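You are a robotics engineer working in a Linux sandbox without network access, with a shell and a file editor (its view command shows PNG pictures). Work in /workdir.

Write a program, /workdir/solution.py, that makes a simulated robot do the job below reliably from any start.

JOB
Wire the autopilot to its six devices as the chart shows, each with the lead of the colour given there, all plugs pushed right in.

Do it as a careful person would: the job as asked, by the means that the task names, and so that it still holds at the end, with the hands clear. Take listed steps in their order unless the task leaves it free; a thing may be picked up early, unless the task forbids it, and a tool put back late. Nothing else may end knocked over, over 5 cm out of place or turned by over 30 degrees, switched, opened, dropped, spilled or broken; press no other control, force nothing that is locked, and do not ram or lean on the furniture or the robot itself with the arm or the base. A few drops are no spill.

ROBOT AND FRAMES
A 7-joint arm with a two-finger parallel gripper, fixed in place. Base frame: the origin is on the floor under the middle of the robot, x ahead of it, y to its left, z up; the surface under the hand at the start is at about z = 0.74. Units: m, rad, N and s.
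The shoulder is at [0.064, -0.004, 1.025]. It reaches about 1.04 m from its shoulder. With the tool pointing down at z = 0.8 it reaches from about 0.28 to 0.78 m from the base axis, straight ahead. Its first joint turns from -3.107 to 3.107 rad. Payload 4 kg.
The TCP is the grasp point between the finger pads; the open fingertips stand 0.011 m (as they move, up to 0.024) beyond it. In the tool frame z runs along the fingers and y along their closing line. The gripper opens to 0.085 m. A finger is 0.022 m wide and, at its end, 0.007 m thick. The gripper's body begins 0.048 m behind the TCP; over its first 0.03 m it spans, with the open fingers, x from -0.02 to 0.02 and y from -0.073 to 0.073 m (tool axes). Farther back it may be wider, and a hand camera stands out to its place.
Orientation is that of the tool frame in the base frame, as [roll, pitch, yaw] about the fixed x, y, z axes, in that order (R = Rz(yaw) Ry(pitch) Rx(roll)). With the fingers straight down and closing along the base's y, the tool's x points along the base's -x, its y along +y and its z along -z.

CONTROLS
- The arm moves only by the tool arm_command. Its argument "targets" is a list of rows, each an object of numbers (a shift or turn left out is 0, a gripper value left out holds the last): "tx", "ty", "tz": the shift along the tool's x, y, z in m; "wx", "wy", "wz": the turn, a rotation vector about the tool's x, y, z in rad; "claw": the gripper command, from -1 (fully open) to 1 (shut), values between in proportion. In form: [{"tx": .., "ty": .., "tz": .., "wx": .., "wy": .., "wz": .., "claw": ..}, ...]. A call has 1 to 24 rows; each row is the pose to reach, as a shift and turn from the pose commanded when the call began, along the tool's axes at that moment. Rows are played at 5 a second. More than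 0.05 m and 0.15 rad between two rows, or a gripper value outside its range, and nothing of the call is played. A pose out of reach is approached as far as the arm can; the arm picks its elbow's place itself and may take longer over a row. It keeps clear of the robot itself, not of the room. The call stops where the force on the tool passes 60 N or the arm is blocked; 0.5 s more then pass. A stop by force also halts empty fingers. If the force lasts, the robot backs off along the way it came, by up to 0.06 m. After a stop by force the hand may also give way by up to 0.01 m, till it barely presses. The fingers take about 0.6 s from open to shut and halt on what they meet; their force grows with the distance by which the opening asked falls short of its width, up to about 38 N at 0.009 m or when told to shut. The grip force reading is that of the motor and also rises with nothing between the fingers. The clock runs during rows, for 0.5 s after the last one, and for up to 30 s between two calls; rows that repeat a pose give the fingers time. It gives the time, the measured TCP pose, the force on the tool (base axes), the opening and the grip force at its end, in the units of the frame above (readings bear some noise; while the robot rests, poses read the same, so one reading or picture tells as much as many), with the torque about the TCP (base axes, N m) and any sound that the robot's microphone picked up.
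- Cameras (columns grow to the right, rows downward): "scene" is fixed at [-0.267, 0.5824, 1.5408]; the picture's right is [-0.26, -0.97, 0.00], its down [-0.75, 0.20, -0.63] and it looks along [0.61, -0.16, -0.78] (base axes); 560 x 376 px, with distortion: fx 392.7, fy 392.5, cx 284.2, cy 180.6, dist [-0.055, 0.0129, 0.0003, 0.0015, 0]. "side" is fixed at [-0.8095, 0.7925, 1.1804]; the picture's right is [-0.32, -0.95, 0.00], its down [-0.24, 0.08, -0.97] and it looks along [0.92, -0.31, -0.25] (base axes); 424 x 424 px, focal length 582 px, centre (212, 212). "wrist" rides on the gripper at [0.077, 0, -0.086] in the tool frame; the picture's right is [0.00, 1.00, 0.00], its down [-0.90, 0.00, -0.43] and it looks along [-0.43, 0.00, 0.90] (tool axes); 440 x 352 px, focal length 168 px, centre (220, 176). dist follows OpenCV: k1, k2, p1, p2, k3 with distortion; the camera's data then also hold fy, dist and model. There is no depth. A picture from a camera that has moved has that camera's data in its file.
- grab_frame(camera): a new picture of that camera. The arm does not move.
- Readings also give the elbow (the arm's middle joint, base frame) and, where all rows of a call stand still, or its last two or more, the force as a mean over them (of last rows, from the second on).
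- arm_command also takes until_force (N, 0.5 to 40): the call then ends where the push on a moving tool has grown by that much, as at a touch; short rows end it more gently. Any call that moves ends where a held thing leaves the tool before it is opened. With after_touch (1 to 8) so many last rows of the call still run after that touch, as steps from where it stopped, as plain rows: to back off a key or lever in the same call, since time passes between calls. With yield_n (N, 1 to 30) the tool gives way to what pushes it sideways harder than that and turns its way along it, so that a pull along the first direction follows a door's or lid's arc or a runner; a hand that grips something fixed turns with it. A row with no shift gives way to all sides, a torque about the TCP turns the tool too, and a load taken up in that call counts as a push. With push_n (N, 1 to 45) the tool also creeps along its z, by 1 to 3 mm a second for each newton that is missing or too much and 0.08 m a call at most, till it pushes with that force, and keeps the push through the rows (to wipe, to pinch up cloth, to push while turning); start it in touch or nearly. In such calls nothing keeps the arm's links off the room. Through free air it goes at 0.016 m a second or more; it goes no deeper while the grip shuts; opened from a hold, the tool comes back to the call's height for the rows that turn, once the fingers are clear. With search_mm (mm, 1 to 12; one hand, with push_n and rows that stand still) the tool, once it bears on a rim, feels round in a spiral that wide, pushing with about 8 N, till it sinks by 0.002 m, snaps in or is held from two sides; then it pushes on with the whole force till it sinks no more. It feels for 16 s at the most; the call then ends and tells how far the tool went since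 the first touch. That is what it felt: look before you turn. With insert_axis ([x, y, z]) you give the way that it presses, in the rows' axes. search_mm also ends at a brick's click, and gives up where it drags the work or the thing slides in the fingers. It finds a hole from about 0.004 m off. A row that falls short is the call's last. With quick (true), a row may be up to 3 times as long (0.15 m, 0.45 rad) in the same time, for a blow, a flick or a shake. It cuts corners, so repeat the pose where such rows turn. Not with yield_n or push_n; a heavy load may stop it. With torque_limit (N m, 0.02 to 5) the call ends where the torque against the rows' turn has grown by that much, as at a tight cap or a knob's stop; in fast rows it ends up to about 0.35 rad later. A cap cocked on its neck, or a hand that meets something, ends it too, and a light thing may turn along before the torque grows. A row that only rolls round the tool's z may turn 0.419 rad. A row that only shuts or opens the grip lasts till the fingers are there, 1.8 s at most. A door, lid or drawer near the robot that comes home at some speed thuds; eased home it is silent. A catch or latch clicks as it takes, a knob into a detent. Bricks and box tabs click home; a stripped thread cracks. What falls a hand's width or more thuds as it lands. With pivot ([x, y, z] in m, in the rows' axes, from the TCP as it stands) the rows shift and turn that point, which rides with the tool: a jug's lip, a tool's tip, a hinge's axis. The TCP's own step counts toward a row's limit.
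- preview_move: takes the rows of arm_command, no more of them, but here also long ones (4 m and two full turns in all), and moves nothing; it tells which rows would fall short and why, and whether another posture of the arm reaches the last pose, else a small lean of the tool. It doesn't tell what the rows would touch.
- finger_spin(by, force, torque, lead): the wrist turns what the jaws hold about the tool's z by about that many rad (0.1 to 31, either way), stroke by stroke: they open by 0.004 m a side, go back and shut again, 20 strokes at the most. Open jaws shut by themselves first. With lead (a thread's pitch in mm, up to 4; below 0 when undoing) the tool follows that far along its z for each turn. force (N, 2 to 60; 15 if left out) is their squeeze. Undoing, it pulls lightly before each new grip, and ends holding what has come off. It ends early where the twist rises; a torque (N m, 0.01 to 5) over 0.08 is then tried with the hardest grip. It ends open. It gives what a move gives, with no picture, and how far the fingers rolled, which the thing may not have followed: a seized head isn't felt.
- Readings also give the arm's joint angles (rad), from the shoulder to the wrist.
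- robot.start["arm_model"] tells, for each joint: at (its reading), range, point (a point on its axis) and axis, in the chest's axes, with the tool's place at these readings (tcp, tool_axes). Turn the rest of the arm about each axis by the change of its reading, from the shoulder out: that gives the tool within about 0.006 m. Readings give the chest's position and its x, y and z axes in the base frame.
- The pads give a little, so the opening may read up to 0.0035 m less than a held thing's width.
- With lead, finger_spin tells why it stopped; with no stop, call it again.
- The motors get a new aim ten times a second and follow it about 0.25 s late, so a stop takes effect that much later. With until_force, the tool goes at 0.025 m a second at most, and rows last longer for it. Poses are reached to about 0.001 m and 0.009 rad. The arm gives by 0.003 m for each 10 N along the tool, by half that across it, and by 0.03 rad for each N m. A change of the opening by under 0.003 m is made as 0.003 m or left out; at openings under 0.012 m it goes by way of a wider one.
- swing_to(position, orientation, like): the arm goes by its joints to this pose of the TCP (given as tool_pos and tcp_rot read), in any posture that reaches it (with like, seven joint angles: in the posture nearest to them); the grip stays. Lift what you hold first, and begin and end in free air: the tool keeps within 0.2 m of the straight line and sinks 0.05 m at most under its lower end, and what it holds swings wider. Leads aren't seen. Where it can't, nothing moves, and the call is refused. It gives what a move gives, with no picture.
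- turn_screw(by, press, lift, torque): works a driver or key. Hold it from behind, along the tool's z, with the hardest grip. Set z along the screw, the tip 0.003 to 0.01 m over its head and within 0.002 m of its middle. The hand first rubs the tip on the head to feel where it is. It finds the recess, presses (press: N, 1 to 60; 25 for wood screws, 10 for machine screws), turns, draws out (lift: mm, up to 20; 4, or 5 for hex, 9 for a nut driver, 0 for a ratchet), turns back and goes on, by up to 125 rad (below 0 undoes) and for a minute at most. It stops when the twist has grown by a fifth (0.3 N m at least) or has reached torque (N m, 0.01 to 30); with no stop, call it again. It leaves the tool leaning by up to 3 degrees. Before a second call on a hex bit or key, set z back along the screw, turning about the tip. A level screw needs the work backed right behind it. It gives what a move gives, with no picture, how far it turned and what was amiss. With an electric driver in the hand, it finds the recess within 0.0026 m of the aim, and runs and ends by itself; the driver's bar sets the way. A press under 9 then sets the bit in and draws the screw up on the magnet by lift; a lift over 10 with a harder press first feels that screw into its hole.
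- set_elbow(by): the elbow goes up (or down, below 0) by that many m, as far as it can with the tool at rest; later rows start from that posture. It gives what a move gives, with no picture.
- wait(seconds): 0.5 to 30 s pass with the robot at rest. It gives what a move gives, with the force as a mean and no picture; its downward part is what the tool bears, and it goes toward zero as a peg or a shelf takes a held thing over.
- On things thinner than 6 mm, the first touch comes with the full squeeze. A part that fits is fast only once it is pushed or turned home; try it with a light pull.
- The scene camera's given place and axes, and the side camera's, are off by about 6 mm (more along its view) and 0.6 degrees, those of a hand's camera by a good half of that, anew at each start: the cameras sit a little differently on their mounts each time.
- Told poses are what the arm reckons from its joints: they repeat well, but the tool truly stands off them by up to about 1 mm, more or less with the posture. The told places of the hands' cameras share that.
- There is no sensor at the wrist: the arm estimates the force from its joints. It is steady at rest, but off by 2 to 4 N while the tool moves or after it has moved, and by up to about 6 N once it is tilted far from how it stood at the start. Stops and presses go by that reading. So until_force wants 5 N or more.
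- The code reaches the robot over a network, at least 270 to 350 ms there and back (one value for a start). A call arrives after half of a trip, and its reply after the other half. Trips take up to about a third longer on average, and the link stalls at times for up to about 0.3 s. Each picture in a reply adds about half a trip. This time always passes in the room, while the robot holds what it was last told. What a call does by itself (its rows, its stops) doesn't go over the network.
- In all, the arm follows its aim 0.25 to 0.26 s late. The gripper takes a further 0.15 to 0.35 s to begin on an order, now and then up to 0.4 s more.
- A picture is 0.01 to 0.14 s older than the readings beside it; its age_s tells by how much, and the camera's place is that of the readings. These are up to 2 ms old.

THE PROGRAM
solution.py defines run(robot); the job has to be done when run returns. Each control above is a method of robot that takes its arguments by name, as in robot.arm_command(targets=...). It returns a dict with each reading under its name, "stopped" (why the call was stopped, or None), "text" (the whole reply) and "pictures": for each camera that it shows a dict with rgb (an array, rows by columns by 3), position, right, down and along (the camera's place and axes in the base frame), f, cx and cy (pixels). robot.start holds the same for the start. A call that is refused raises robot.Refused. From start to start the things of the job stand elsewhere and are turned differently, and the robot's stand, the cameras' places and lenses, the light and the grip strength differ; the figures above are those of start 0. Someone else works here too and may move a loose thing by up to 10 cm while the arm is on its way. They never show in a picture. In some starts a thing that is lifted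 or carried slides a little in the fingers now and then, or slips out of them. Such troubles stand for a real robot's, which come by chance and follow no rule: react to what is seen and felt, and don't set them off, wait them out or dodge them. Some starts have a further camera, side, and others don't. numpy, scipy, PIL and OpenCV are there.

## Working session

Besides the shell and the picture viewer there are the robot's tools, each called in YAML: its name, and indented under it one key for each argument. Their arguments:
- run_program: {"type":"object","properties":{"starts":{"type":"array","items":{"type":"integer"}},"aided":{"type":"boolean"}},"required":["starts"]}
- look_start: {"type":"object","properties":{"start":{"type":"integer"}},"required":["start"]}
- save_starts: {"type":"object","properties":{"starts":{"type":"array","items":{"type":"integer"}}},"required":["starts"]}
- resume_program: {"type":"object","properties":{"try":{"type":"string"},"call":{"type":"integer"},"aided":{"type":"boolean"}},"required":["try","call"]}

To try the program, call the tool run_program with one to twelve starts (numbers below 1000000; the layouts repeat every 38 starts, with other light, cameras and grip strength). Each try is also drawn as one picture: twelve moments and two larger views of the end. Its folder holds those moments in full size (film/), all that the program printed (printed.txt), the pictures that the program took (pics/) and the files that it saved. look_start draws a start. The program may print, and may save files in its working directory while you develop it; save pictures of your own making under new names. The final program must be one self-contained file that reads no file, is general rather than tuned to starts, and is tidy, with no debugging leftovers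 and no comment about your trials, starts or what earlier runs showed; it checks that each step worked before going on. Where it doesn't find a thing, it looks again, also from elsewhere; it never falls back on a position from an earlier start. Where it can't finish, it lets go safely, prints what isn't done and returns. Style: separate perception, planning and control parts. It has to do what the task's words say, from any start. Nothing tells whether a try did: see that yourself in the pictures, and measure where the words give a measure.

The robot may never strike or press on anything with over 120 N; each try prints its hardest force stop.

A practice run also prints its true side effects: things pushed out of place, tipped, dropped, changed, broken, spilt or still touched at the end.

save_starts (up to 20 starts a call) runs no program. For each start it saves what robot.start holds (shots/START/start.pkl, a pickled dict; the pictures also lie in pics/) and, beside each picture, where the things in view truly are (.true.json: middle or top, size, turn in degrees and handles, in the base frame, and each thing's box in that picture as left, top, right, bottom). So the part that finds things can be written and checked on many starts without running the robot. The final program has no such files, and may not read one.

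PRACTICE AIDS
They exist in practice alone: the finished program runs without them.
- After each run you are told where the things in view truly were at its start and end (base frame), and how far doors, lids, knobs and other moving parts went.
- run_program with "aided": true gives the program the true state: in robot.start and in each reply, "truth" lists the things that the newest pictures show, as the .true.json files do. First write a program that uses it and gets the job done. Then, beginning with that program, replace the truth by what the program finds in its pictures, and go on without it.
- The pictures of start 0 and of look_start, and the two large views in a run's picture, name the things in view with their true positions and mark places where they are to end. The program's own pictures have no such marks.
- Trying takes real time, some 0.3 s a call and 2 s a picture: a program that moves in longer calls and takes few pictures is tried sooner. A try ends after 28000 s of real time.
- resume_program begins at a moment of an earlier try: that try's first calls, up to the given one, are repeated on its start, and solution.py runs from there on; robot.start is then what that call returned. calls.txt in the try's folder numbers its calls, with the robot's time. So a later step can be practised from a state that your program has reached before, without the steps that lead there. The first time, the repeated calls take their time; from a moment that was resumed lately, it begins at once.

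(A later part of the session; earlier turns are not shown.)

```bash
cd /workdir; ls; wc -l src/*; cat mk.sh; cat src/k_plan.py
```

```text
base.py
cal.pkl
chk.py
coarse.pkl
data.py
dbg.py
dev.py
ds.py
e1.py
e2.py
e3.py
e4.py
e5.py
e6.py
ed.py
face.npy
ld.py
lg.py
lg.sh
lib.py
main.tmp
mk.sh
mont.py
pics
runs
shots
solution.py
src
src_v1
src_v2
src_v3
src_v4
start0
t1.py
t10.py
t11.py
t2.py
t20.py
t21.py
t22.py
t23.py
t24.py
t25.py
t26.py
t27.py
t28.py
t2b.py
t3.py
t30.py
t31.py
t32.py
t33.py
t34.py
t35.py
t36.py
t37.py
t38.py
t39.py
t4.py
t40.py
t41.py
t42.py
t5.py
t6.py
t7.py
t8.py
t9.py
t_coarse.py
t_kin.py
up.py
v
x1.py
x2.py
x3.py
x4.py
xp.py
   89 src/a_head.py
  133 src/b_geometry.py
   55 src/c_coarse.py
   84 src/d_fine.py
   62 src/e_chart.py
  284 src/f_leads.py
  289 src/k_plan.py
  192 src/m_arm.py
  554 src/p_job.py
 1742 total
#!/bin/bash
# usage: mk.sh main.py  -> solution.py ; lib.py holds the parts alone
cat src/[a-y]_*.py > lib.py; cat lib.py $1 > solution.py; python3 -c "import solution"


# ---------------------------------------------------------------- planning

# Costs of grasps: with a lead in the way, and with the rail in the way.
HINDERED, IMPOSSIBLE = 6, 100
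# A plug can be carried by its cord up to this far behind it; from farther back it is trailed.
SHORT_TAIL = 0.022


@dataclass
class Grasp:
    """Where the TCP goes, the opening on the way, how bad a choice it is, and the place along the cord if on that.

    Only a `firm` grasp is good for pushing the plug in.
    """
    pose: Pose
    gap: float
    cost: float = 0.0
    along: float = None
    firm: bool = False

    @property
    def tips(self):
        return self.pose @ [0, 0, NARROW_TIP_Z]

    @property
    def carries_plug(self):
        return self.along is None or self.along <= SHORT_TAIL


@dataclass
class Landing:
    """Where a hanging lead's free plug is to lie, the way (+1 or -1) along u that the hand goes on, and its goal."""
    p: np.ndarray
    way: int
    socket: Socket


@functools.cache
def hand_shell(gap):
    """Points on the outside of the fingers, the hand and its camera (tool frame)."""
    heights = np.arange(0, 0.141, 0.007)
    x, y = hand_girth(heights, gap)
    shell = [np.c_[a * x, b * y, tip_depth(gap) - heights] for a in (-1, 0, 1) for b in (-1, -0.5, 0, 0.5, 1)]
    return np.concatenate(shell + [grid([0.05, 0.1], [-0.03, 0, 0.03], [-0.11, -0.065])])


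def rail_clearance(points, seated=()):
    """How far the nearest of the points is from the boxes, their aerials and the plugs in them."""
    blocks = [[(-0.33, -0.002, 0), (0.33, 0.08, 0.012)], [(-0.308, 0, 0), (0.308, 0.08, 0.074)],
              [(-0.113, 0, 0), (0.113, 0.08, 0.084)], [(-0.31, 0.02, 0), (-0.19, 0.08, 0.122)],
              [(0.12, 0.02, 0), (0.25, 0.08, 0.122)]]
    blocks += [[(s.u - s.plug_width / 2, -0.03, SOCKET_Z - 0.007), (s.u + s.plug_width / 2, 0, SOCKET_Z + 0.007)]
               for s in seated]
    low, high = np.array(blocks).transpose(1, 0, 2)[:, :, None]
    return np.maximum(low - points, points - high).max(-1).min()


def lead_clearance(pose, gap, points, headroom=np.inf):
    """How far the fingers, come down to a pose and closing, stay from the leads' points.

    What passes between them higher than `headroom` above their tips does not count.
    """
    x, y, z = (pose.inverse() @ points).T
    x, y, height = np.abs(x), np.abs(y), tip_depth(gap) - z
    apart = np.max([x - FINGER_HALF, y - gap / 2 - FINGER_THICK, 1 * MM - 2 * (height + CORD_RADIUS),
                    np.minimum(gap / 2 - y, height - headroom)], 0)
    return np.sort(np.r_[apart, [0.01] * 3])[2]


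def brushes(pose, gap, points):
    """How many of the leads' points the hand would push aside on its way down to a pose."""
    x, y, z = (pose.inverse() @ points).T
    half_x, half_y = hand_girth(tip_depth(gap) - z, gap)
    return np.sum((np.abs(x) < half_x) & (np.abs(y) < half_y) & (z < tip_depth(gap)))


def in_reach(pose, shoulder):
    """Whether the hand can be at this pose with the elbow still bent and the wrist not bent too far."""
    wrist = pose @ [0, 0, -WRIST_TO_TCP] - shoulder
    span = np.linalg.norm(wrist)
    forearm_angle = np.arccos(np.clip((span ** 2 + FOREARM ** 2 - UPPER_ARM ** 2) / (2 * span * FOREARM), -1, 1))
    return span < UPPER_ARM + FOREARM - 0.04 and np.arccos(pose.R[:, 2] @ wrist / span) - 0.7 * forearm_angle < 1.83


def tilt_to_reach(position, heading, shoulder):
    """The least forward lean of the fingers that brings the TCP within reach of this place."""
    return next((tilt for tilt in np.arange(0.1, 0.7, 0.025) if in_reach(hand_pose(position, heading, tilt), shoulder)), 0.7)


def leant_to_reach(pose, shoulder):
    """The pose with the fingers leaning away from the robot as far as it takes to reach it."""
    axis = np.cross(pose.p - shoulder, UP)
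    leans = Rotation.from_rotvec(np.arange(0, 0.7, 0.025)[:, None] * axis / np.linalg.norm(axis)).as_matrix()
    poses = [Pose(lean @ pose.R, pose.p) for lean in leans]
    return next((leant for leant in poses if in_reach(leant, shoulder)), poses[-1])


def kept_off(position, shoulder):
    """The position, moved outward if it is too near the robot for the elbow."""
    outward = np.subtract(position, shoulder) * [1, 1, 0]
    return position + outward * max(0.255 / np.linalg.norm(outward) - 1, 0)


def fingers_at(spot, heading, tilt, floor):
    """The TCP pose with the fingertips about a spot and their lowest corner at the height `floor`."""
    pose = hand_pose([spot[0], spot[1], floor + FINGER_HALF * np.sin(abs(tilt))], heading, tilt)
    return pose.shifted(-pose.R[:, 2] * NARROW_TIP_Z)


def nearness(places, others, reach):
    """For each place, how many of the others are close to it."""
    return sum(ramp(np.linalg.norm((places - other)[..., :2], axis=-1), reach, reach / 3) for other in others)


def socket_grasp(plug, shoulder):
    """The firm grasp on a plug that sits in a socket."""
    pose = fingers_at(plug.pose @ [0, -4.5 * MM, 0], 0, tilt_to_reach(plug.p + UP * 0.02, 0, shoulder), SOCKET_Z - 5 * MM)
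    return Grasp(pose, plug.width + 7 * MM, firm=True)


def long_leg(site, grasp):
    """A level frame at a grasp, facing away from the longer part of the lead, and how far down that part hangs."""
    if grasp.along is None:
        return site.plug.level_pose, HANGING_LENGTH
    at, rest = site.cord[round(grasp.along / CORD_STEP)], CORD_LENGTH - 0.02 - grasp.along
    return at @ Pose.level(0, 0, 0, np.pi * (rest < grasp.along)), HANGING_LENGTH - 0.01 - min(grasp.along, rest)


class GraspPlanner:
    """Chooses how to take hold of a lead at a site, clear of the rail, of other leads and of grasps that failed.

    Unless the lead is known to lie `on_top`, a cord that crosses it near the grasp counts against that.
    """

    def __init__(self, site, seated, tried, on_top):
        self.site, self.plug, self.seated, self.tried, self.on_top = site, site.plug, seated, tried, on_top

    def _rated(self, grasp, headroom=np.inf):
        pose, gap, along = grasp.pose, grasp.gap, grasp.along
        points = self.site.obstacles(along or 0)
        leads, rail = lead_clearance(pose, gap, points, headroom), rail_clearance(pose @ hand_shell(gap), self.seated)
        stiff = (-np.inf if grasp.carries_plug else along - FINGER_HALF, 0 if along is None else along + FINGER_HALF)
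        grasp.cost += 2 * ramp(leads, 2.5 * MM, 0) + 2 * ramp(rail, 6 * MM, 2 * MM) \
            + ramp(brushes(pose, gap, points), 0, 60) + 2 * nearness(grasp.tips, self.tried, 0.012) \
            + (HINDERED - leads / MM) * (leads < 0.3 * MM) + IMPOSSIBLE * (rail < 2 * MM) \
            + (0 if self.on_top else HINDERED * self.site.burden(*stiff))
        return grasp

    def _on_body(self, shift, back, tilt, floor):
        underside = self.plug.pose @ [shift, -back, -PLUG_HEIGHT / 2]
        return fingers_at(underside, self.plug.heading, tilt, max(underside[2] + 1.5 * MM, floor))

    def firm(self, least_tilt):
        """The best way to take the plug by the rear of its body, with the pin standing out in front."""
        plug, grasps = self.plug, []
        unsure = 2.5 * (plug.p[2] > resting_height(plug.pitch) + 1 * MM) + IMPOSSIBLE * (plug.score == 0)
        for (room, shift), (back, floor), lean in itertools.product(
                [(5.5, 0), (4, 0), (2.5, 0), (3, 1.2), (3, -1.2)], [(4.5, 0), (7, 0), (9.5, 0), (4.5, 5)], (0, 0.1, 0.2)):
            tilt = max(least_tilt + plug.pitch, 0.03) + lean
            bias = unsure + 0.25 * (5.5 - room + abs(shift)) + 0.3 * (back - 4.5) + floor * (0.1 + 1.5 * tilt) + 7 * lean
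            if lean == 0 or tilt < 0.31:
                pose = self._on_body(shift * MM, back * MM, tilt, floor * MM)
                grasps.append(self._rated(Grasp(pose, plug.width + 2 * room * MM, bias, firm=True)))
        return min(grasps, key=lambda grasp: grasp.cost)

    def _loosely_on_body(self):
        for (room, shift), back, floor, tilt in itertools.product(
                [(3, 0), (5.5, 0), (5, 2.5), (5, -2.5), (10, 0), (10, 6), (10, -6), (18, 0)],
                (-16, -8, 0, 8, 14), (1.5, 5), (0.03, 0.25)):
            bias = 0.1 * (abs(room - 5.5) + abs(shift) + floor) + 0.004 * back ** 2 + 8 * tilt
            pose = self._on_body(shift * MM, back * MM, tilt, floor * MM)
            yield self._rated(Grasp(pose, self.plug.width + 2 * room * MM, bias), headroom=PLUG_HEIGHT - floor * MM)

    def _on_cord(self):
        for (k, frame), room, turn, tilt in itertools.product(
                enumerate(self.site.cord), (6, 4, 2.5), (0, -0.3, 0.3), (0.03, 0.25)):
            along, heading = k * CORD_STEP, frame.vector()[5] + turn
            if abs(heading) > 1.8:
                heading = wrapped(heading + np.pi)
            gap = 2 * (CORD_RADIUS + (room + 1) * MM + FINGER_HALF * abs(turn))
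            bias = 0.9 + 12 * along + 0.8 * (along > SHORT_TAIL) + 0.2 * (6 - room) + 3 * abs(turn) + 8 * tilt \
                + 60 * max(frame.p[2] - 0.008, 0)
            pose = fingers_at(frame.p, heading, tilt, max(frame.p[2] - 6 * MM, 0.5 * MM))
            yield self._rated(Grasp(pose, gap, bias, along))

    def loose(self):
        """The best way, if any, to take the plug or its cord that is good enough to move it elsewhere."""
        grasps = [*self._on_cord(), *(self._loosely_on_body() if self.plug.score else [])]
        return sorted(grasps, key=lambda grasp: grasp.cost)[:1]


def crowding(litter, spots):
    """How much of the litter is in the way of the fingers with a plug lying at each of the spots (u, v, heading)."""
    discs = placed(grid([0], [-0.028, -0.011, 0.003, 0.018], [0]), spots)
    clearance = litter.query(discs[..., :2])[0] - [0.004, 0.021, 0.021, 0.01]
    return (1.7 * ramp(clearance, 0.004, -0.016) + 0.5 * ramp(clearance, 0.025, 0)).sum(1)


def awkwardness(places, shoulder):
    """How near each of the places is to the rail, to the table's edges or to the robot."""
    u, v = places[:, :2].T
    return 8 * (ramp(v, -0.075, -0.04) + ramp(v, -0.21, -0.26) + ramp(np.abs(u), 0.29, 0.34)
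                + ramp(np.hypot(u - shoulder[0], v - shoulder[1]), 0.3, 0.25))


def most_promising_first(plugs, table, shoulder, tried):
    """A lead's plugs in the order of how freely they seem to lie."""
    points, colours = table
    spots = np.array([plug.spot[:3] for plug in plugs])
    cost = crowding(cKDTree(points[colours != plugs[0].colour, :2]), spots) + awkwardness(spots, shoulder) \
        + 2 * nearness(spots, tried, 0.02)
    return [plugs[k] for k in np.argsort(cost)]


def choose_landing(table, colour, sockets, shoulder, tried):
    """The best landing of a lead: its free plug clear of the other leads, and the cord about stretched."""
    points, colours = table
    spots = grid(np.arange(-0.3, 0.301, 0.01), np.arange(-0.24, -0.095, 0.01), [np.pi / 2, -np.pi / 2])
    u, v, way = spots[:, 0], spots[:, 1], np.sign(spots[:, 2])
    onward = (np.where(way > 0, sockets[1].u, sockets[0].u) - u) * way
    span = np.hypot(onward, v + BOOT_END)
    cost = crowding(cKDTree(points[colours != colour, :2]), spots) + awkwardness(spots, shoulder) \
        + 8 * ramp(span, 0.28, 0.36) + 4 * ramp(span, 0.25, 0.12) + 8 * ramp(onward, 0.15, -0.02) + ramp(v, -0.16, -0.1) \
        + 2 * ramp(np.hypot(u - shoulder[0], v - shoulder[1]), 0.5, 0.65) + nearness(spots, tried, 0.04)
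    best = cost.argmin()
    log('  landing', spots[best] * [1e3, 1e3, 1], round(cost[best], 1))  # DBG
    return Landing(np.array([u[best], v[best], 0]), way[best], sockets[int(way[best] > 0)])


def laying_path(landing, length):
    """Places for the hand: with the lead hanging over its landing, as its plug meets the table, and on till that lies."""
    steps = [(0, 1 + 0.044 / length), (0, 0.97), (0.2, 0.9), (0.37, 0.78), (0.52, 0.57)]
    return [landing.p + [landing.way * (HANGING_LAG + along * length), 0, up * length] for along, up in steps]


class PlacePlanner:
    """Chooses where a plug can lie clear of the leads on the table, within its cord's reach of its other end."""

    def __init__(self, plug, litter, other_end, shoulder, tried):
        self.plug, self.litter = plug, cKDTree(litter[:, :2])
        self.other_end, self.shoulder, self.tried = other_end, shoulder, tried

    def _place_cost(self, places, tether):
        slack = tether - np.linalg.norm(places[:, :2] - self.other_end[:2], axis=1)
        return awkwardness(places, self.shoulder) + 8 * ramp(slack, 0, -0.06)

    def _spot_cost(self, spots):
        return crowding(self.litter, spots) + self._place_cost(spots, CORD_LENGTH - 0.07) \
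            + 2 * nearness(spots, [self.plug.p, *self.tried], 0.04)

    def spot(self, near):
        """A level frame to lay the plug down in, not far from a place."""
        headings = np.clip(self.plug.heading, -1.2, 1.2) * np.array([1, 0.5, 0])
        spots = grid(near[0] + np.arange(-0.15, 0.151, 0.01), np.arange(-0.25, -0.05, 0.01), headings)
        cost = self._spot_cost(spots) + 12 * np.linalg.norm(spots[:, :2] - near[:2], axis=1) \
            + 0.3 * np.abs(spots[:, 2]) + 0.4 * np.abs(spots[:, 2] - self.plug.heading)
        u, v, heading = spots[cost.argmin()]
        return Pose.level(u, v, PLUG_HEIGHT / 2, heading)

    def pull(self, grasp):
        """The level shift of a grasp on the cord that trails the plug to a free place."""
        shifts = grid(*[np.arange(-0.15, 0.151, 0.01)] * 2, [0])
        ends, tail = grasp.tips + shifts, grasp.along + BOOT_END
        du, dv, _ = (self.plug.p - ends).T
        span = np.hypot(du, dv) + 1e-6
        spots = np.c_[ends[:, :2] + np.c_[du, dv] * np.minimum(tail / span, 1)[:, None], np.arctan2(-du, dv)]
        cost = 0.5 * self._spot_cost(spots) + self._place_cost(ends, CORD_LENGTH - 0.04 - grasp.along) \
            + 8 * ramp(span - tail, 0.04, 0) + 12 * np.linalg.norm(shifts, axis=1) + 0.5 * np.abs(spots[:, 2])
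        return shifts[cost.argmin()]


def final_loop(sockets):
    """Points (u, v) along the loop that a lead makes once it joins its two sockets."""
    left, right = (socket.u for socket in sockets)
    depth = np.sqrt(max(CORD_LENGTH ** 2 - (1.15 * (right - left)) ** 2, 0)) / 2
    return np.c_[np.linspace(left, right, 60), -0.03 - depth * (1 - np.linspace(-1, 1, 60) ** 2)]


def next_lead(wiring, loose, trouble):
    """The lead to begin with, so that finished loops come to lie on few of the plugs still loose."""
    def covers(first, later):
        loop = final_loop(wiring[first])
        return sum(ramp(np.linalg.norm(loop - plug.p[:2], axis=1).min(), 0.035, 0.012) for plug in loose[later])

    cost = {pair: covers(*pair) for pair in itertools.permutations(loose, 2)}
    return min(itertools.permutations(loose),
               key=lambda order: trouble[order[0]] + sum(cost[pair] for pair in itertools.combinations(order, 2)))[0]
```

```bash
cd /workdir; cat src/p_job.py
```

```text
# ---------------------------------------------------------------- control: looking about

class Scout:
    """Carries the hand's camera about and reports what it shows."""

    def __init__(self, arm, seated):
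        self.arm, self.seated = arm, seated

    def travel(self, goal, gap=None):
        """Takes the empty hand to a pose, over the top of the boxes where they are in the way."""
        arm = self.arm
        begin, shell = arm.aim, hand_shell(max(arm.gap, gap or 0))
        way = (begin.inverse() @ goal).vector()
        direct = all(rail_clearance(begin @ Pose.from_vector(way * k) @ shell, self.seated) > 0.008
                     for k in np.linspace(0.05, 0.95, 19))
        over = [] if direct else [pose.shifted(UP * max(0, 0.16 - pose.p[2])) for pose in (begin, goal)]
        return arm.roam(*over, goal, gap=gap)

    def look_from(self, position, heading=0.0, tilt=0.1):
        position = kept_off(position, self.arm.shoulder)
        tilt = max(tilt, tilt_to_reach(position, heading, self.arm.shoulder))
        pose = hand_pose(position, heading, tilt)
        while rail_clearance(pose @ hand_shell(FULL_GAP), self.seated) < 0.018:
            pose = pose.shifted(UP * 0.01)
        self.travel(pose, FULL_GAP)
        return self.arm.look()

    def look_along(self, positions):
        """Views from a row of positions, beginning at its nearer end."""
        order = 1 if self.arm.aim.p[0] < np.mean(positions, 0)[0] else -1
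        return [self.look_from(position) for position in positions[::order]]

    def find_rail(self):
        """Makes the rail's frame, as yet to a centimetre or two, the arm's; looks round if the start does not show it."""
        arm = self.arm
        views = [View(picture) for picture in arm.robot.start["pictures"].values()]
        home = arm.aim
        for turn in (0, -0.35, 0.35, -0.7, None):
            rail = find_rail_roughly(views)
            if rail is not None:
                arm.frame = rail
                return
            if turn is not None:
                arm.move((Pose.level(0, 0, 0, turn) @ home).shifted(UP * 0.1))
                views = [arm.look(), View(arm.robot.grab_frame(camera="scene")["pictures"]["scene"])]
        raise Unfinished("the rail with the autopilot is nowhere to be seen")

    def measure_rail(self):
        """Makes the rail's frame exact by the ports' labels, and finds how the hand's camera sits on its mount."""
        arm = self.arm
        for du, dv in ((0, 0), (0.03, -0.015), (-0.03, 0.015), (0, -0.03)):
            arm.camera_offset = Pose.level(0, 0, 0, 0)
            table_views = [self.look_from([u + du, -0.2 + dv, 0.2]) for u in (-0.03, 0.03)]
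            row = find_label_row(self.look_from([du, -0.08 + dv, 0.21], 0, 0.35))
            if row is None:
                continue
            arm.frame = arm.frame @ row
            views = [arm.look()] + [self.look_from(*place) for place in (
                ([0.02, -0.04, 0.15], 0.55, 0.3), ([-0.02, -0.04, 0.15], -0.55, 0.3), ([0, -0.045, 0.085], 0, 0.2))]
            rail, arm.camera_offset, misfit = calibrate(views, table_views)
            log('rail', (arm.frame @ rail).vector() * 1e3, 'cam', arm.camera_offset.vector() * 1e3, misfit)  # DBG
            if misfit < 0.5:
                arm.frame = arm.frame @ rail
                dump('cal', (arm.frame, arm.camera_offset))  # DBG
                return
        raise Unfinished("the autopilot's ports cannot be made out")

    def read_chart(self):
        """Finds the chart's drawing from afar, and reads it from close by."""
        for u, distance in ((0, 0.056), (0.07, 0.05), (-0.07, 0.075), (0.03, 0.1)):
            spot = find_drawing(self.look_from([u, 0.12 - distance, 0.41], 0, 0.5))
            if spot is not None:
                chart = Pose.level(spot[0], spot[1], DRAWING_Z, spot[2])
                view = self.look_from(chart @ [u / 4, -distance, 0.076], spot[2], 0.5)
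                dump('chart', view)  # DBG
                log('chart', self.arm.joints)  # DBG
                wiring = read_wiring(view)
                self.arm.move(self.arm.aim.shifted(-0.14 * ahead(spot[2])))
                if wiring is not None:
                    return wiring
        raise Unfinished("the chart cannot be read")

    def survey(self, back=0.0):
        """Views that cover the table before the rail, or as much farther back."""
        if not self.arm.in_work_posture:
            log('posture', self.arm.joints)  # DBG
            self.arm.take_work_posture()
        views = self.look_along([[u, v - back, 0.19] for u, v in ((-0.22, -0.095), (0, -0.12), (0.22, -0.095))])
        dump('survey', views)  # DBG
        return views

    def _map_round(self, place):
        views = self.look_along([[place[0] + du, place[1] + dv, 0.1] for du, dv in ((-0.1, 0.04), (0, -0.035), (0.1, 0.04))])
        return views, lead_points(views, place, SITE_REACH, list(self.seated.values()))

    def inspect(self, plug):
        """Looks at a plug from three sides. One that cannot be made out keeps its place, with no score."""
        u, v, _ = plug.p - 0.015 * ahead(plug.heading)
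        views, points = self._map_round([u, v])
        near = find_plugs(views, plug.colour, plug.width, (u - 0.06, v - 0.06, u + 0.06, min(v + 0.06, TABLE_AREA[3])))
        near = [other for other in near
                if np.linalg.norm(other.p - plug.p) < (0.015 if plug.score else 0.04) and other.score > 0.4]
        plug = measure_plug(views, near[0]) if near else replace(plug, score=0.0)
        dump('inspect', (views, plug, self.arm.last.get('truth')))  # DBG
        log('inspect', plug.p * 1e3, 'h', round(plug.heading, 2), 'p', round(plug.pitch, 2), 'sc', round(plug.score, 2), true_plug(self.arm, plug))  # DBG
        return Site(plug, *points)

    def follow_cord(self, site):
        """The site with a further stretch of the plug's cord in it."""
        place = site.cord[-1] @ [0, -0.03, 0]
        views, (points, colours) = self._map_round(place)
        dump('follow', (views, place))  # DBG
        keep = cKDTree(points).query(site.points)[0] > 6 * MM
        return Site(site.plug, np.r_[site.points[keep], points], np.r_[site.colours[keep], colours])

    def look_into(self, sockets):
        """What the sockets, each with the colour that belongs there, show from close above."""
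        places = {min((-0.215, -0.05, 0.05, 0.215), key=lambda u: abs(u - socket.u)) for socket in sockets}
        views = self.look_along([[u, 0.045, 0.15] for u in sorted(places)])
        dump('final', (views, self.arm.last.get('truth')))  # DBG
        return {socket: plug_in_socket(views, socket, colour) for socket, colour in sockets.items()}


# ---------------------------------------------------------------- control: handling a lead

class Handler:
    """The hand's single steps with a lead. `held` is always the plug's frame in the tool frame."""

    def __init__(self, arm, scout):
        self.arm, self.scout = arm, scout

    def _still_there(self, plug):
        view = self.arm.look()
        again = fit_plug([view], plug.colour, plug.width, plug.spot)
        log('  again', plug.pose.inverse() @ again.p * 1e3, round(again.heading - plug.heading, 2), round(again.score, 2))  # DBG
        dump('again', (view, plug))  # DBG
        return again.score == 0 or (np.linalg.norm(again.p - plug.p) < 5 * MM and again.score > 0.4 * plug.score)

    def _reach_round(self, grasp, plug):
        """Brings the open fingers down round a plug or its cord. False if it has gone or something is in the way."""
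        arm = self.arm
        above = grasp.pose.shifted(-0.055 * grasp.pose.R[:, 2])
        if not self.scout.travel(above.shifted(UP * 0.03), grasp.gap) or not arm.move(above):
            log('cannot reach', arm.joints)  # DBG
            return False
        if grasp.along is None and plug.score and not self._still_there(plug):
            return False
        if not arm.move(grasp.pose, until_force=9) and arm.pose.p[2] - grasp.pose.p[2] > 1.5 * MM:
            log('  touched', (arm.pose.p - grasp.pose.p) * 1e3)  # DBG
            arm.move(above)
            return False
        return True

    def _holds(self, width):
        return abs(self.arm.gap - width + 0.3 * MM) < 1.5 * MM

    def grip(self, grasp, plug):
        """Takes hold of a plug or its cord; gives `held`, or None if it is not in hand as the grasp means it to be."""
        arm = self.arm
        if not self._reach_round(grasp, plug):
            return None
        arm.set_gap(0.0)
        log('  gap', arm.gap)  # DBG
        if not (self._holds(plug.width) if grasp.firm else arm.holding):
            self.let_go(max(grasp.gap, arm.gap + 4 * MM))
            return None
        return Pose(grasp.pose.R.T @ plug.pose.R, (arm.pose.inverse() @ plug.p) * [1, not grasp.firm, 1])

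    def let_go(self, gap=None):
        """Opens the fingers and draws them back. What they still hold high up is brought down to the table first."""
        arm = self.arm
        for v in (-0.15, -0.1, -0.2):
            if arm.holding and arm.aim.p[2] > 0.1:
                log('  come down', arm.aim.p * 1e3)  # DBG
                arm.ease(leant_to_reach(hand_pose([np.clip(arm.aim.p[0], -0.25, 0.25), v, 0.05]), arm.shoulder))
        arm.set_gap(gap or max(arm.gap + 0.01, 0.018))
        arm.ease(arm.aim.shifted(-0.06 * arm.aim.R[:, 2] * (arm.aim.p[2] < 0.15)))

    def lift(self, height):
        """Lifts the gripped plug and takes it clear of the rail, so that the hand can turn."""
        up = self.arm.aim.shifted(-self.arm.aim.R[:, 2] * height)
        return self.arm.ease(up, up.shifted([0, min(0, -0.09 - up.p[1]) * ramp(abs(up.R[1, 1]), 0.05, 0.3), 0]))

    def relay(self, leg, length, landing):
        """Lifts the gripped lead out from under all others and lays its long leg down on top of them.

        `leg` is that leg's frame at the grasp. False, with the lead put back, if something holds it.
        """
        arm, start = self.arm, self.arm.aim
        laying = [Pose.level(*place, -1.4 * landing.way) @ leg.inverse() @ start for place in laying_path(landing, length)]
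        top = hand_pose([start.p[0], min(start.p[1], -0.15), HANGING_LENGTH + 0.06], 0, 0.1)
        rise, top, over, *laying = (leant_to_reach(pose, arm.shoulder) for pose in (start.shifted(UP * 0.16), top, *laying))
        way_back = [start.shifted(UP * 0.008)]
        for pose in (start.shifted(-0.03 * start.R[:, 2]), rise, top, over):
            if not (arm.ease(pose) and arm.holding):
                break
            way_back.insert(0, pose)
        else:
            log('  over', arm.joints)  # DBG
            if arm.move(over, settle=8) and arm.move(*laying, step=0.02) and arm.holding:
                return True
        log('  put back', arm.gap)  # DBG
        if arm.holding:
            arm.ease(*way_back)
        self.let_go()
        return False

    def set_down(self, landing, length):
        """Lays the rest of a lead down after its long leg, and lets go."""
        arm = self.arm
        u = np.clip(landing.p[0] + landing.way * 0.8 * length, -0.26, 0.26)
        arm.move(leant_to_reach(Pose(arm.aim.R, np.array([u, landing.p[1], 0.04])), arm.shoulder), until_force=7)
        self.let_go()

    def lay_down(self, held, spot):
        """Lays the held plug down in a level frame, drawing it backward at the last so that it lies straight."""
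        arm = self.arm
        down = (spot @ held.inverse()).shifted(UP * 2 * MM + 0.012 * spot.R[:, 1])
        if not arm.ease(down.shifted(UP * np.clip(arm.aim.p[2] - down.p[2], 0.03, 0.06))):
            down = arm.aim.shifted(UP * min(0, down.p[2] - arm.aim.p[2]))
        if rail_clearance(down @ hand_shell(0.03), self.scout.seated) > 2 * MM:
            arm.move(down, until_force=7)
            arm.ease(arm.aim.shifted(UP * 0.5 * MM - 0.012 * spot.R[:, 1]))
        self.let_go()

    def trail(self, shift):
        """Draws the gripped cord along just above the table, and lets go."""
        arm, lift = self.arm, UP * 0.012
        log('  pull', shift * 1e3)  # DBG
        arm.ease(arm.aim.shifted(lift), arm.aim.shifted(lift + shift))
        self.let_go()

    @staticmethod
    def _lined_up(held, socket, depth):
        """The hand's pose with the held plug's pin so deep in a socket."""
        return Pose.level(socket.u, depth - PIN_LENGTH - PLUG_LENGTH / 2, SOCKET_Z, 0) @ held.inverse()

    def carry(self, held, socket):
        """Brings the lifted plug before its socket. True if it came there freely and is still in hand."""
        before = self._lined_up(held, socket, -0.008)
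        ok = self.arm.ease(before.shifted([0, -0.03, 0.03]), before.shifted(UP * 0.015), before)
        log('  carried', ok, self.arm.force, self.arm.gap)  # DBG
        return ok and self._holds(socket.plug_width)

    def _push(self, held, socket):
        """Aims the held plug ever deeper, the arm acting as a spring, till it snaps home or goes no farther.

        Gives how far it went in under the harder part of the push.
        """
        arm, depths = self.arm, [-np.inf]
        for aim in (6, 11, 23, 31):
            arm.move(self._lined_up(held, socket, aim * MM), pressing=True, step=0.004)
            depths.append((arm.pose @ held).p[1])
            log('   push', aim, (arm.pose @ held @ [0, PLUG_LENGTH / 2 + PIN_LENGTH, 0] - [socket.u, 0, SOCKET_Z]) * 1e3, 'F', arm.force, arm.heard)  # DBG
            if "snap" in arm.heard or arm.reply["stopped"] or depths[-1] - depths[-2] < 0.4 * MM:
                break
        return np.diff(depths[2:4]).sum()

    def _grip_anew(self, width):
        """Lets a plug that is wedged half way in come straight."""
        log('  anew')  # DBG
        self.arm.move(self.arm.pose, pressing=True)
        self.arm.set_gap(width + 5 * MM)
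        self.arm.set_gap(0.0)

    def _leave_in(self, width):
        self.arm.move(self.arm.pose.shifted([0, 1 * MM, 0]), pressing=True)
        self.let_go(width + 7 * MM)

    def insert(self, held, socket):
        """Pushes the held plug home and lets go. False, with it drawn out again, if that is in vain.

        Further tries allow for a plug that dips or sits lower or higher in the fingers than it seemed to.
        """
        arm, width = self.arm, socket.plug_width
        dump('before', (arm.look(), held, arm.pose, socket, arm.last.get('truth')))  # DBG
        log('  before', true_plug(arm, Plug('', (arm.pose @ held).p, 0, 0, 0)), (arm.pose @ held @ [0, PLUG_LENGTH / 2 + PIN_LENGTH, 0] - [socket.u, 0, SOCKET_Z]) * 1e3)  # DBG
        arm.heard = ""
        for dip, lower in ((0, 0), (0.08, 0.5), (0, 2.5), (0.17, 1), (0, -2)):
            guess = held @ Pose.from_vector([0, 0, -lower * MM, -dip, 0, 0])
            if not arm.move(self._lined_up(guess, socket, -0.008)):
                break
            if self._push(guess, socket) > 1.5 * MM and "snap" not in arm.heard:
                self._grip_anew(width)
                self._push(guess, socket)
            if "snap" in arm.heard:
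                self._leave_in(width)
                log('  relaxed')  # DBG
                return True
            arm.move(self._lined_up(guess, socket, -0.016), pressing=True, step=0.008)
            if arm.strained or not self._holds(width):
                break
        arm.ease(arm.aim.shifted([0, -0.03, 0.02]))
        return False

    def press_home(self, plug):
        """Feels for a plug in its socket and pushes it right in. Whether one is there; None if it is out of reach."""
        arm, grasp = self.arm, socket_grasp(plug, self.arm.shoulder)
        if not self._reach_round(grasp, plug):
            return None
        arm.set_gap(0.0)
        there = self._holds(plug.width)
        log('  press', there, arm.gap)  # DBG
        if there:
            arm.move(arm.aim.shifted([0, 0.018 - PLUG_LENGTH / 2 - plug.p[1], 0]), pressing=True, step=0.004)
        self._leave_in(plug.width)
        return there

    def unplug(self, plug):
        """Draws a plug out of its socket; gives `held`, or None if it stays in."""
        arm = self.arm
        held = self.grip(socket_grasp(plug, arm.shoulder), plug)
        if held is None:
            return None
        arm.move(arm.aim.shifted([0, -0.03, 0]), pressing=True, step=0.006)
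        log('  unplug', arm.force, arm.gap)  # DBG
        if arm.strained or not self._holds(plug.width):
            self._leave_in(plug.width)
            return None
        return held


# ---------------------------------------------------------------- control: the job

class Wirer:
    """Finds the rail, reads the chart and wires one lead after another.

    Each lead is first lifted clear and laid on top of the others, so that it cannot catch in them.
    """

    def __init__(self, robot):
        self.arm = Arm(robot)
        self.wiring, self.seated, self.loose = {}, {}, {}
        self.table = self.on_top = None
        self.scout = Scout(self.arm, self.seated)
        self.handler = Handler(self.arm, self.scout)
        self.tried = {colour: [] for colour in COLOURS}
        self.landed = {colour: [] for colour in COLOURS}
        self.pressed = set()

    @property
    def colour_of(self):
        return {socket: colour for colour, sockets in self.wiring.items() for socket in sockets}

    def open_sockets(self, colour):
        return [socket for socket in self.wiring[colour] if socket not in self.seated]

    def tied_at(self, colour):
        """Where a lead's cord leaves its socket, or the middle of the table if it is in none."""
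        ends = [[socket.u, -PLUG_LENGTH, 0] for socket in self.wiring[colour] if socket in self.seated]
        return np.array(ends[0] if ends else [0, -0.15, 0])

    def feel_socket(self, socket, seen):
        """Settles by touch whether a socket holds its plug, which is then pushed right in."""
        plug = seen if seen.score > SEEN_IN_SOCKET else seated_plug(socket, seen.colour)
        there = self.handler.press_home(plug)
        log('! felt', socket.name, round(seen.score, 2), there)  # DBG
        if there:
            self.seated[socket] = plug.colour
            self.pressed.add(socket)
        elif there is not None:
            self.seated.pop(socket, None)

    def check_sockets(self, views):
        """Looks more closely at any socket that the views show otherwise than it was left."""
        scores = {socket: plug_in_socket(views, socket, colour).score for socket, colour in self.colour_of.items()}
        log('  sockets', [round(scores[s], 2) for s in scores if s in self.seated], [round(scores[s], 2) for s in scores if s not in self.seated])  # DBG
        for socket, score in scores.items():
            if score != 0 and (score < 0.38 if socket in self.seated else score > 0.55):
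                seen = self.scout.look_into({socket: self.colour_of[socket]})[socket]
                log('! doubt', socket.name, round(score, 2), round(seen.score, 2))  # DBG
                if (seen.score > SEEN_IN_SOCKET) != (socket in self.seated):
                    self.feel_socket(socket, seen)

    def take_stock(self):
        """Checks the plugs put in so far and finds the loose ones, looking farther back for any that is missed."""
        views = self.scout.survey()
        self.check_sockets(views)
        self.loose = self.loose_plugs(views)
        if not all(self.loose.values()):
            views += self.scout.survey(back=0.08)
            self.loose = self.loose_plugs(views)
        self.table = points, colours = table_points(views)
        for colour, plugs in self.loose.items():
            width = self.wiring[colour][0].plug_width
            self.loose[colour] = plugs or guess_plugs(points[colours == colour], colour, width, self.tied_at(colour))
            log('  ', colour, [(p.p[:2] * 1e3, round(p.heading, 2), round(p.score, 2)) for p in self.loose[colour]])  # DBG

    def loose_plugs(self, views):
        loose = {}
        for colour, sockets in self.wiring.items():
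            if self.open_sockets(colour):
                plugs = find_plugs(views, colour, sockets[0].plug_width, TABLE_AREA)
                plugs = [plug for plug in plugs if plug.score > 0.4 + 0.05 * nearness(plug.p, self.tried[colour], 0.03)]
                loose[colour] = plugs[:len(self.open_sockets(colour))]
        return loose

    def choose(self):
        """The lead to work on: one that is begun is finished first."""
        begun = [colour for colour in self.loose if len(self.open_sockets(colour)) == 1]
        if begun:
            return self.on_top if self.on_top in begun else begun[0]
        loose = {colour: plugs for colour, plugs in self.loose.items() if plugs}
        if not loose:
            raise Unfinished("no more leads can be found")
        return next_lead(self.wiring, loose, {colour: len(self.tried[colour]) // 4 for colour in loose})

    def plan_grasp(self, colour, socket):
        """Looks at a lead's loose plugs, and along its cord where need be; gives a site and the grasp to use there."""
        tried, options = self.tried[colour], []

        def planner(site):
            return GraspPlanner(site, self.seated, tried, colour == self.on_top)

        def best():
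            return min(options, key=lambda option: option[1].cost + (not option[1].firm) * (2 + 0.5 * len(tried)))

        least_tilt = tilt_to_reach([socket.u, -0.02, 0.055], 0, self.arm.shoulder)
        for plug in most_promising_first(self.loose[colour], self.table, self.arm.shoulder, tried):
            site = self.scout.inspect(plug)
            options.append((site, planner(site).firm(least_tilt)))
            log('grasp', round(options[-1][1].cost, 1), 'burden', site.burden(-1, 0))  # DBG
            if options[-1][1].cost < 3:
                return options[-1]
            options += [(site, grasp) for grasp in planner(site).loose()]
        for _ in range(2):
            if site.cord and best()[1].cost > HINDERED:
                site = self.scout.follow_cord(site)
                options += [(site, grasp) for grasp in planner(site).loose()]
        return best()

    def take_hold(self, colour, socket):
        """Grips a lead as well as it lets itself be gripped: the site, the grasp, and `held` or None."""
        site, grasp = self.plan_grasp(colour, socket)
        self.tried[colour].append(grasp.tips)
        log('take', 'firm' if grasp.firm else f'body{(site.plug.pose.inverse() @ grasp.tips)[1] * -1e3:.0f}' if grasp.along is None else f'cord{grasp.along * 1e3:.0f}', round(grasp.cost, 1))  # DBG
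        return site, grasp, self.handler.grip(grasp, site.plug) if grasp.cost < IMPOSSIBLE else None

    def places(self, plug, other_end):
        points, colours = self.table
        litter = points[(colours != plug.colour) | (np.linalg.norm(points - plug.p, axis=1) > 0.09)]
        return PlacePlanner(plug, litter, other_end, self.arm.shoulder, self.tried[plug.colour])

    def landing(self, colour):
        return choose_landing(self.table, colour, self.wiring[colour], self.arm.shoulder, self.landed[colour][-3:])

    def relay(self, colour, leg, length, landing):
        self.landed[colour].append(landing.p)
        self.on_top = colour if self.handler.relay(leg, length, landing) else None
        return self.on_top is not None

    def plug_in(self, plug, held, socket, other_end):
        """Puts the lifted plug into its socket, or else down at a free place."""
        handler = self.handler
        if handler.carry(held, socket) and handler.insert(held, socket):
            self.seated[socket] = plug.colour
            self.pressed.discard(socket)
            self.tried[plug.colour].clear()
        else:
            handler.lay_down(held, self.places(plug, other_end).spot((self.arm.aim @ held).p + [0, -0.03, 0]))

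    def begin_lead(self, colour):
        """Lays a loose lead on top of the others, and puts in the plug that it is held by if the grip is firm."""
        landing = self.landing(colour)
        site, grasp, held = self.take_hold(colour, landing.socket)
        if held is None:
            return
        leg, length = long_leg(site, grasp)
        if not self.relay(colour, leg, length, landing):
            return
        if grasp.firm:
            self.plug_in(site.plug, held, landing.socket, landing.p)
        else:
            self.handler.set_down(landing, length)

    def finish_lead(self, colour):
        """Puts a lead's second plug in, or at least moves it to where it can be gripped firmly."""
        handler, (socket,) = self.handler, self.open_sockets(colour)
        site, grasp, held = self.take_hold(colour, socket)
        if held is None:
            return
        plug, places = site.plug, self.places(site.plug, self.tied_at(colour))
        if not grasp.carries_plug:
            handler.trail(places.pull(grasp))
        elif handler.lift(0.06) and grasp.firm:
            self.plug_in(plug, held, socket, self.tied_at(colour))
        else:
            log('  to', places.spot(plug.p).vector()[[0, 1, 5]] * 1e3)  # DBG
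            handler.lay_down(held @ plug.pose.inverse() @ plug.level_pose, places.spot(plug.p))

    def redo_lead(self, colour):
        """Draws out the one plug that is in, and begins the lead anew from there."""
        socket, = (socket for socket in self.wiring[colour] if socket in self.seated)
        plug, landing = seated_plug(socket, colour), self.landing(colour)
        self.tried[colour].append(plug.p)
        held = self.handler.unplug(plug)
        if held is None:
            return
        del self.seated[socket]
        if self.relay(colour, self.arm.aim @ held, HANGING_LENGTH, landing):
            self.plug_in(plug, held, landing.socket, landing.p)

    def all_home(self):
        """Looks closely at all the plugs and presses on any that is doubtful. True if none is."""
        plugs = self.scout.look_into(self.seated)
        log('final', {s.name[-3:]: (round(p.p[1] * 1e3 + 12.5, 1), round(p.score, 2)) for s, p in plugs.items()})  # DBG
        doubtful = [socket for socket in standing_out(plugs) if socket not in self.pressed]
        for socket in doubtful:
            self.pressed.add(socket)
            self.feel_socket(socket, plugs[socket])
        return not doubtful

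    def work(self):
        self.scout.find_rail()
        self.arm.take_work_posture()
        self.wiring = self.scout.read_chart()
        log('wiring', {c: [s.name for s in ss] for c, ss in self.wiring.items()})  # DBG
        self.scout.measure_rail()
        for attempt in range(MOST_ATTEMPTS):
            self.take_stock()
            if not self.loose:
                if self.all_home():
                    print('attempts', attempt)  # DBG
                    return
                continue
            colour = self.choose()
            log(f'== {self.arm.reply["t"]:.0f}s', colour, len(self.open_sockets(colour)), len(self.tried[colour]))  # DBG
            if len(self.open_sockets(colour)) == 2:
                self.begin_lead(colour)
            elif self.loose[colour] and len(self.tried[colour]) % 5 < 4:
                self.finish_lead(colour)
            else:
                self.redo_lead(colour)
            if attempt - len(self.seated) > 15: break  # DBG
        raise Unfinished("too many attempts failed")

    def withdraw(self):
        """Opens the fingers and lifts the hand clear."""
        arm = self.arm
        if arm.gap < FULL_GAP - 0.01:
            self.handler.let_go()
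        arm.move(arm.aim.shifted(UP * np.clip(0.3 - arm.aim.p[2], 0, 0.1)))


def run(robot):
    wirer = Wirer(robot)
    try:
        wirer.work()
    except (Unfinished, robot.Refused) as trouble:
        missing = [socket.name for socket in DEVICES + PORTS if socket not in wirer.seated]
        print(f"Not done: {trouble}. Still without a plug: {', '.join(missing) or 'none'}.")
    wirer.withdraw()
```

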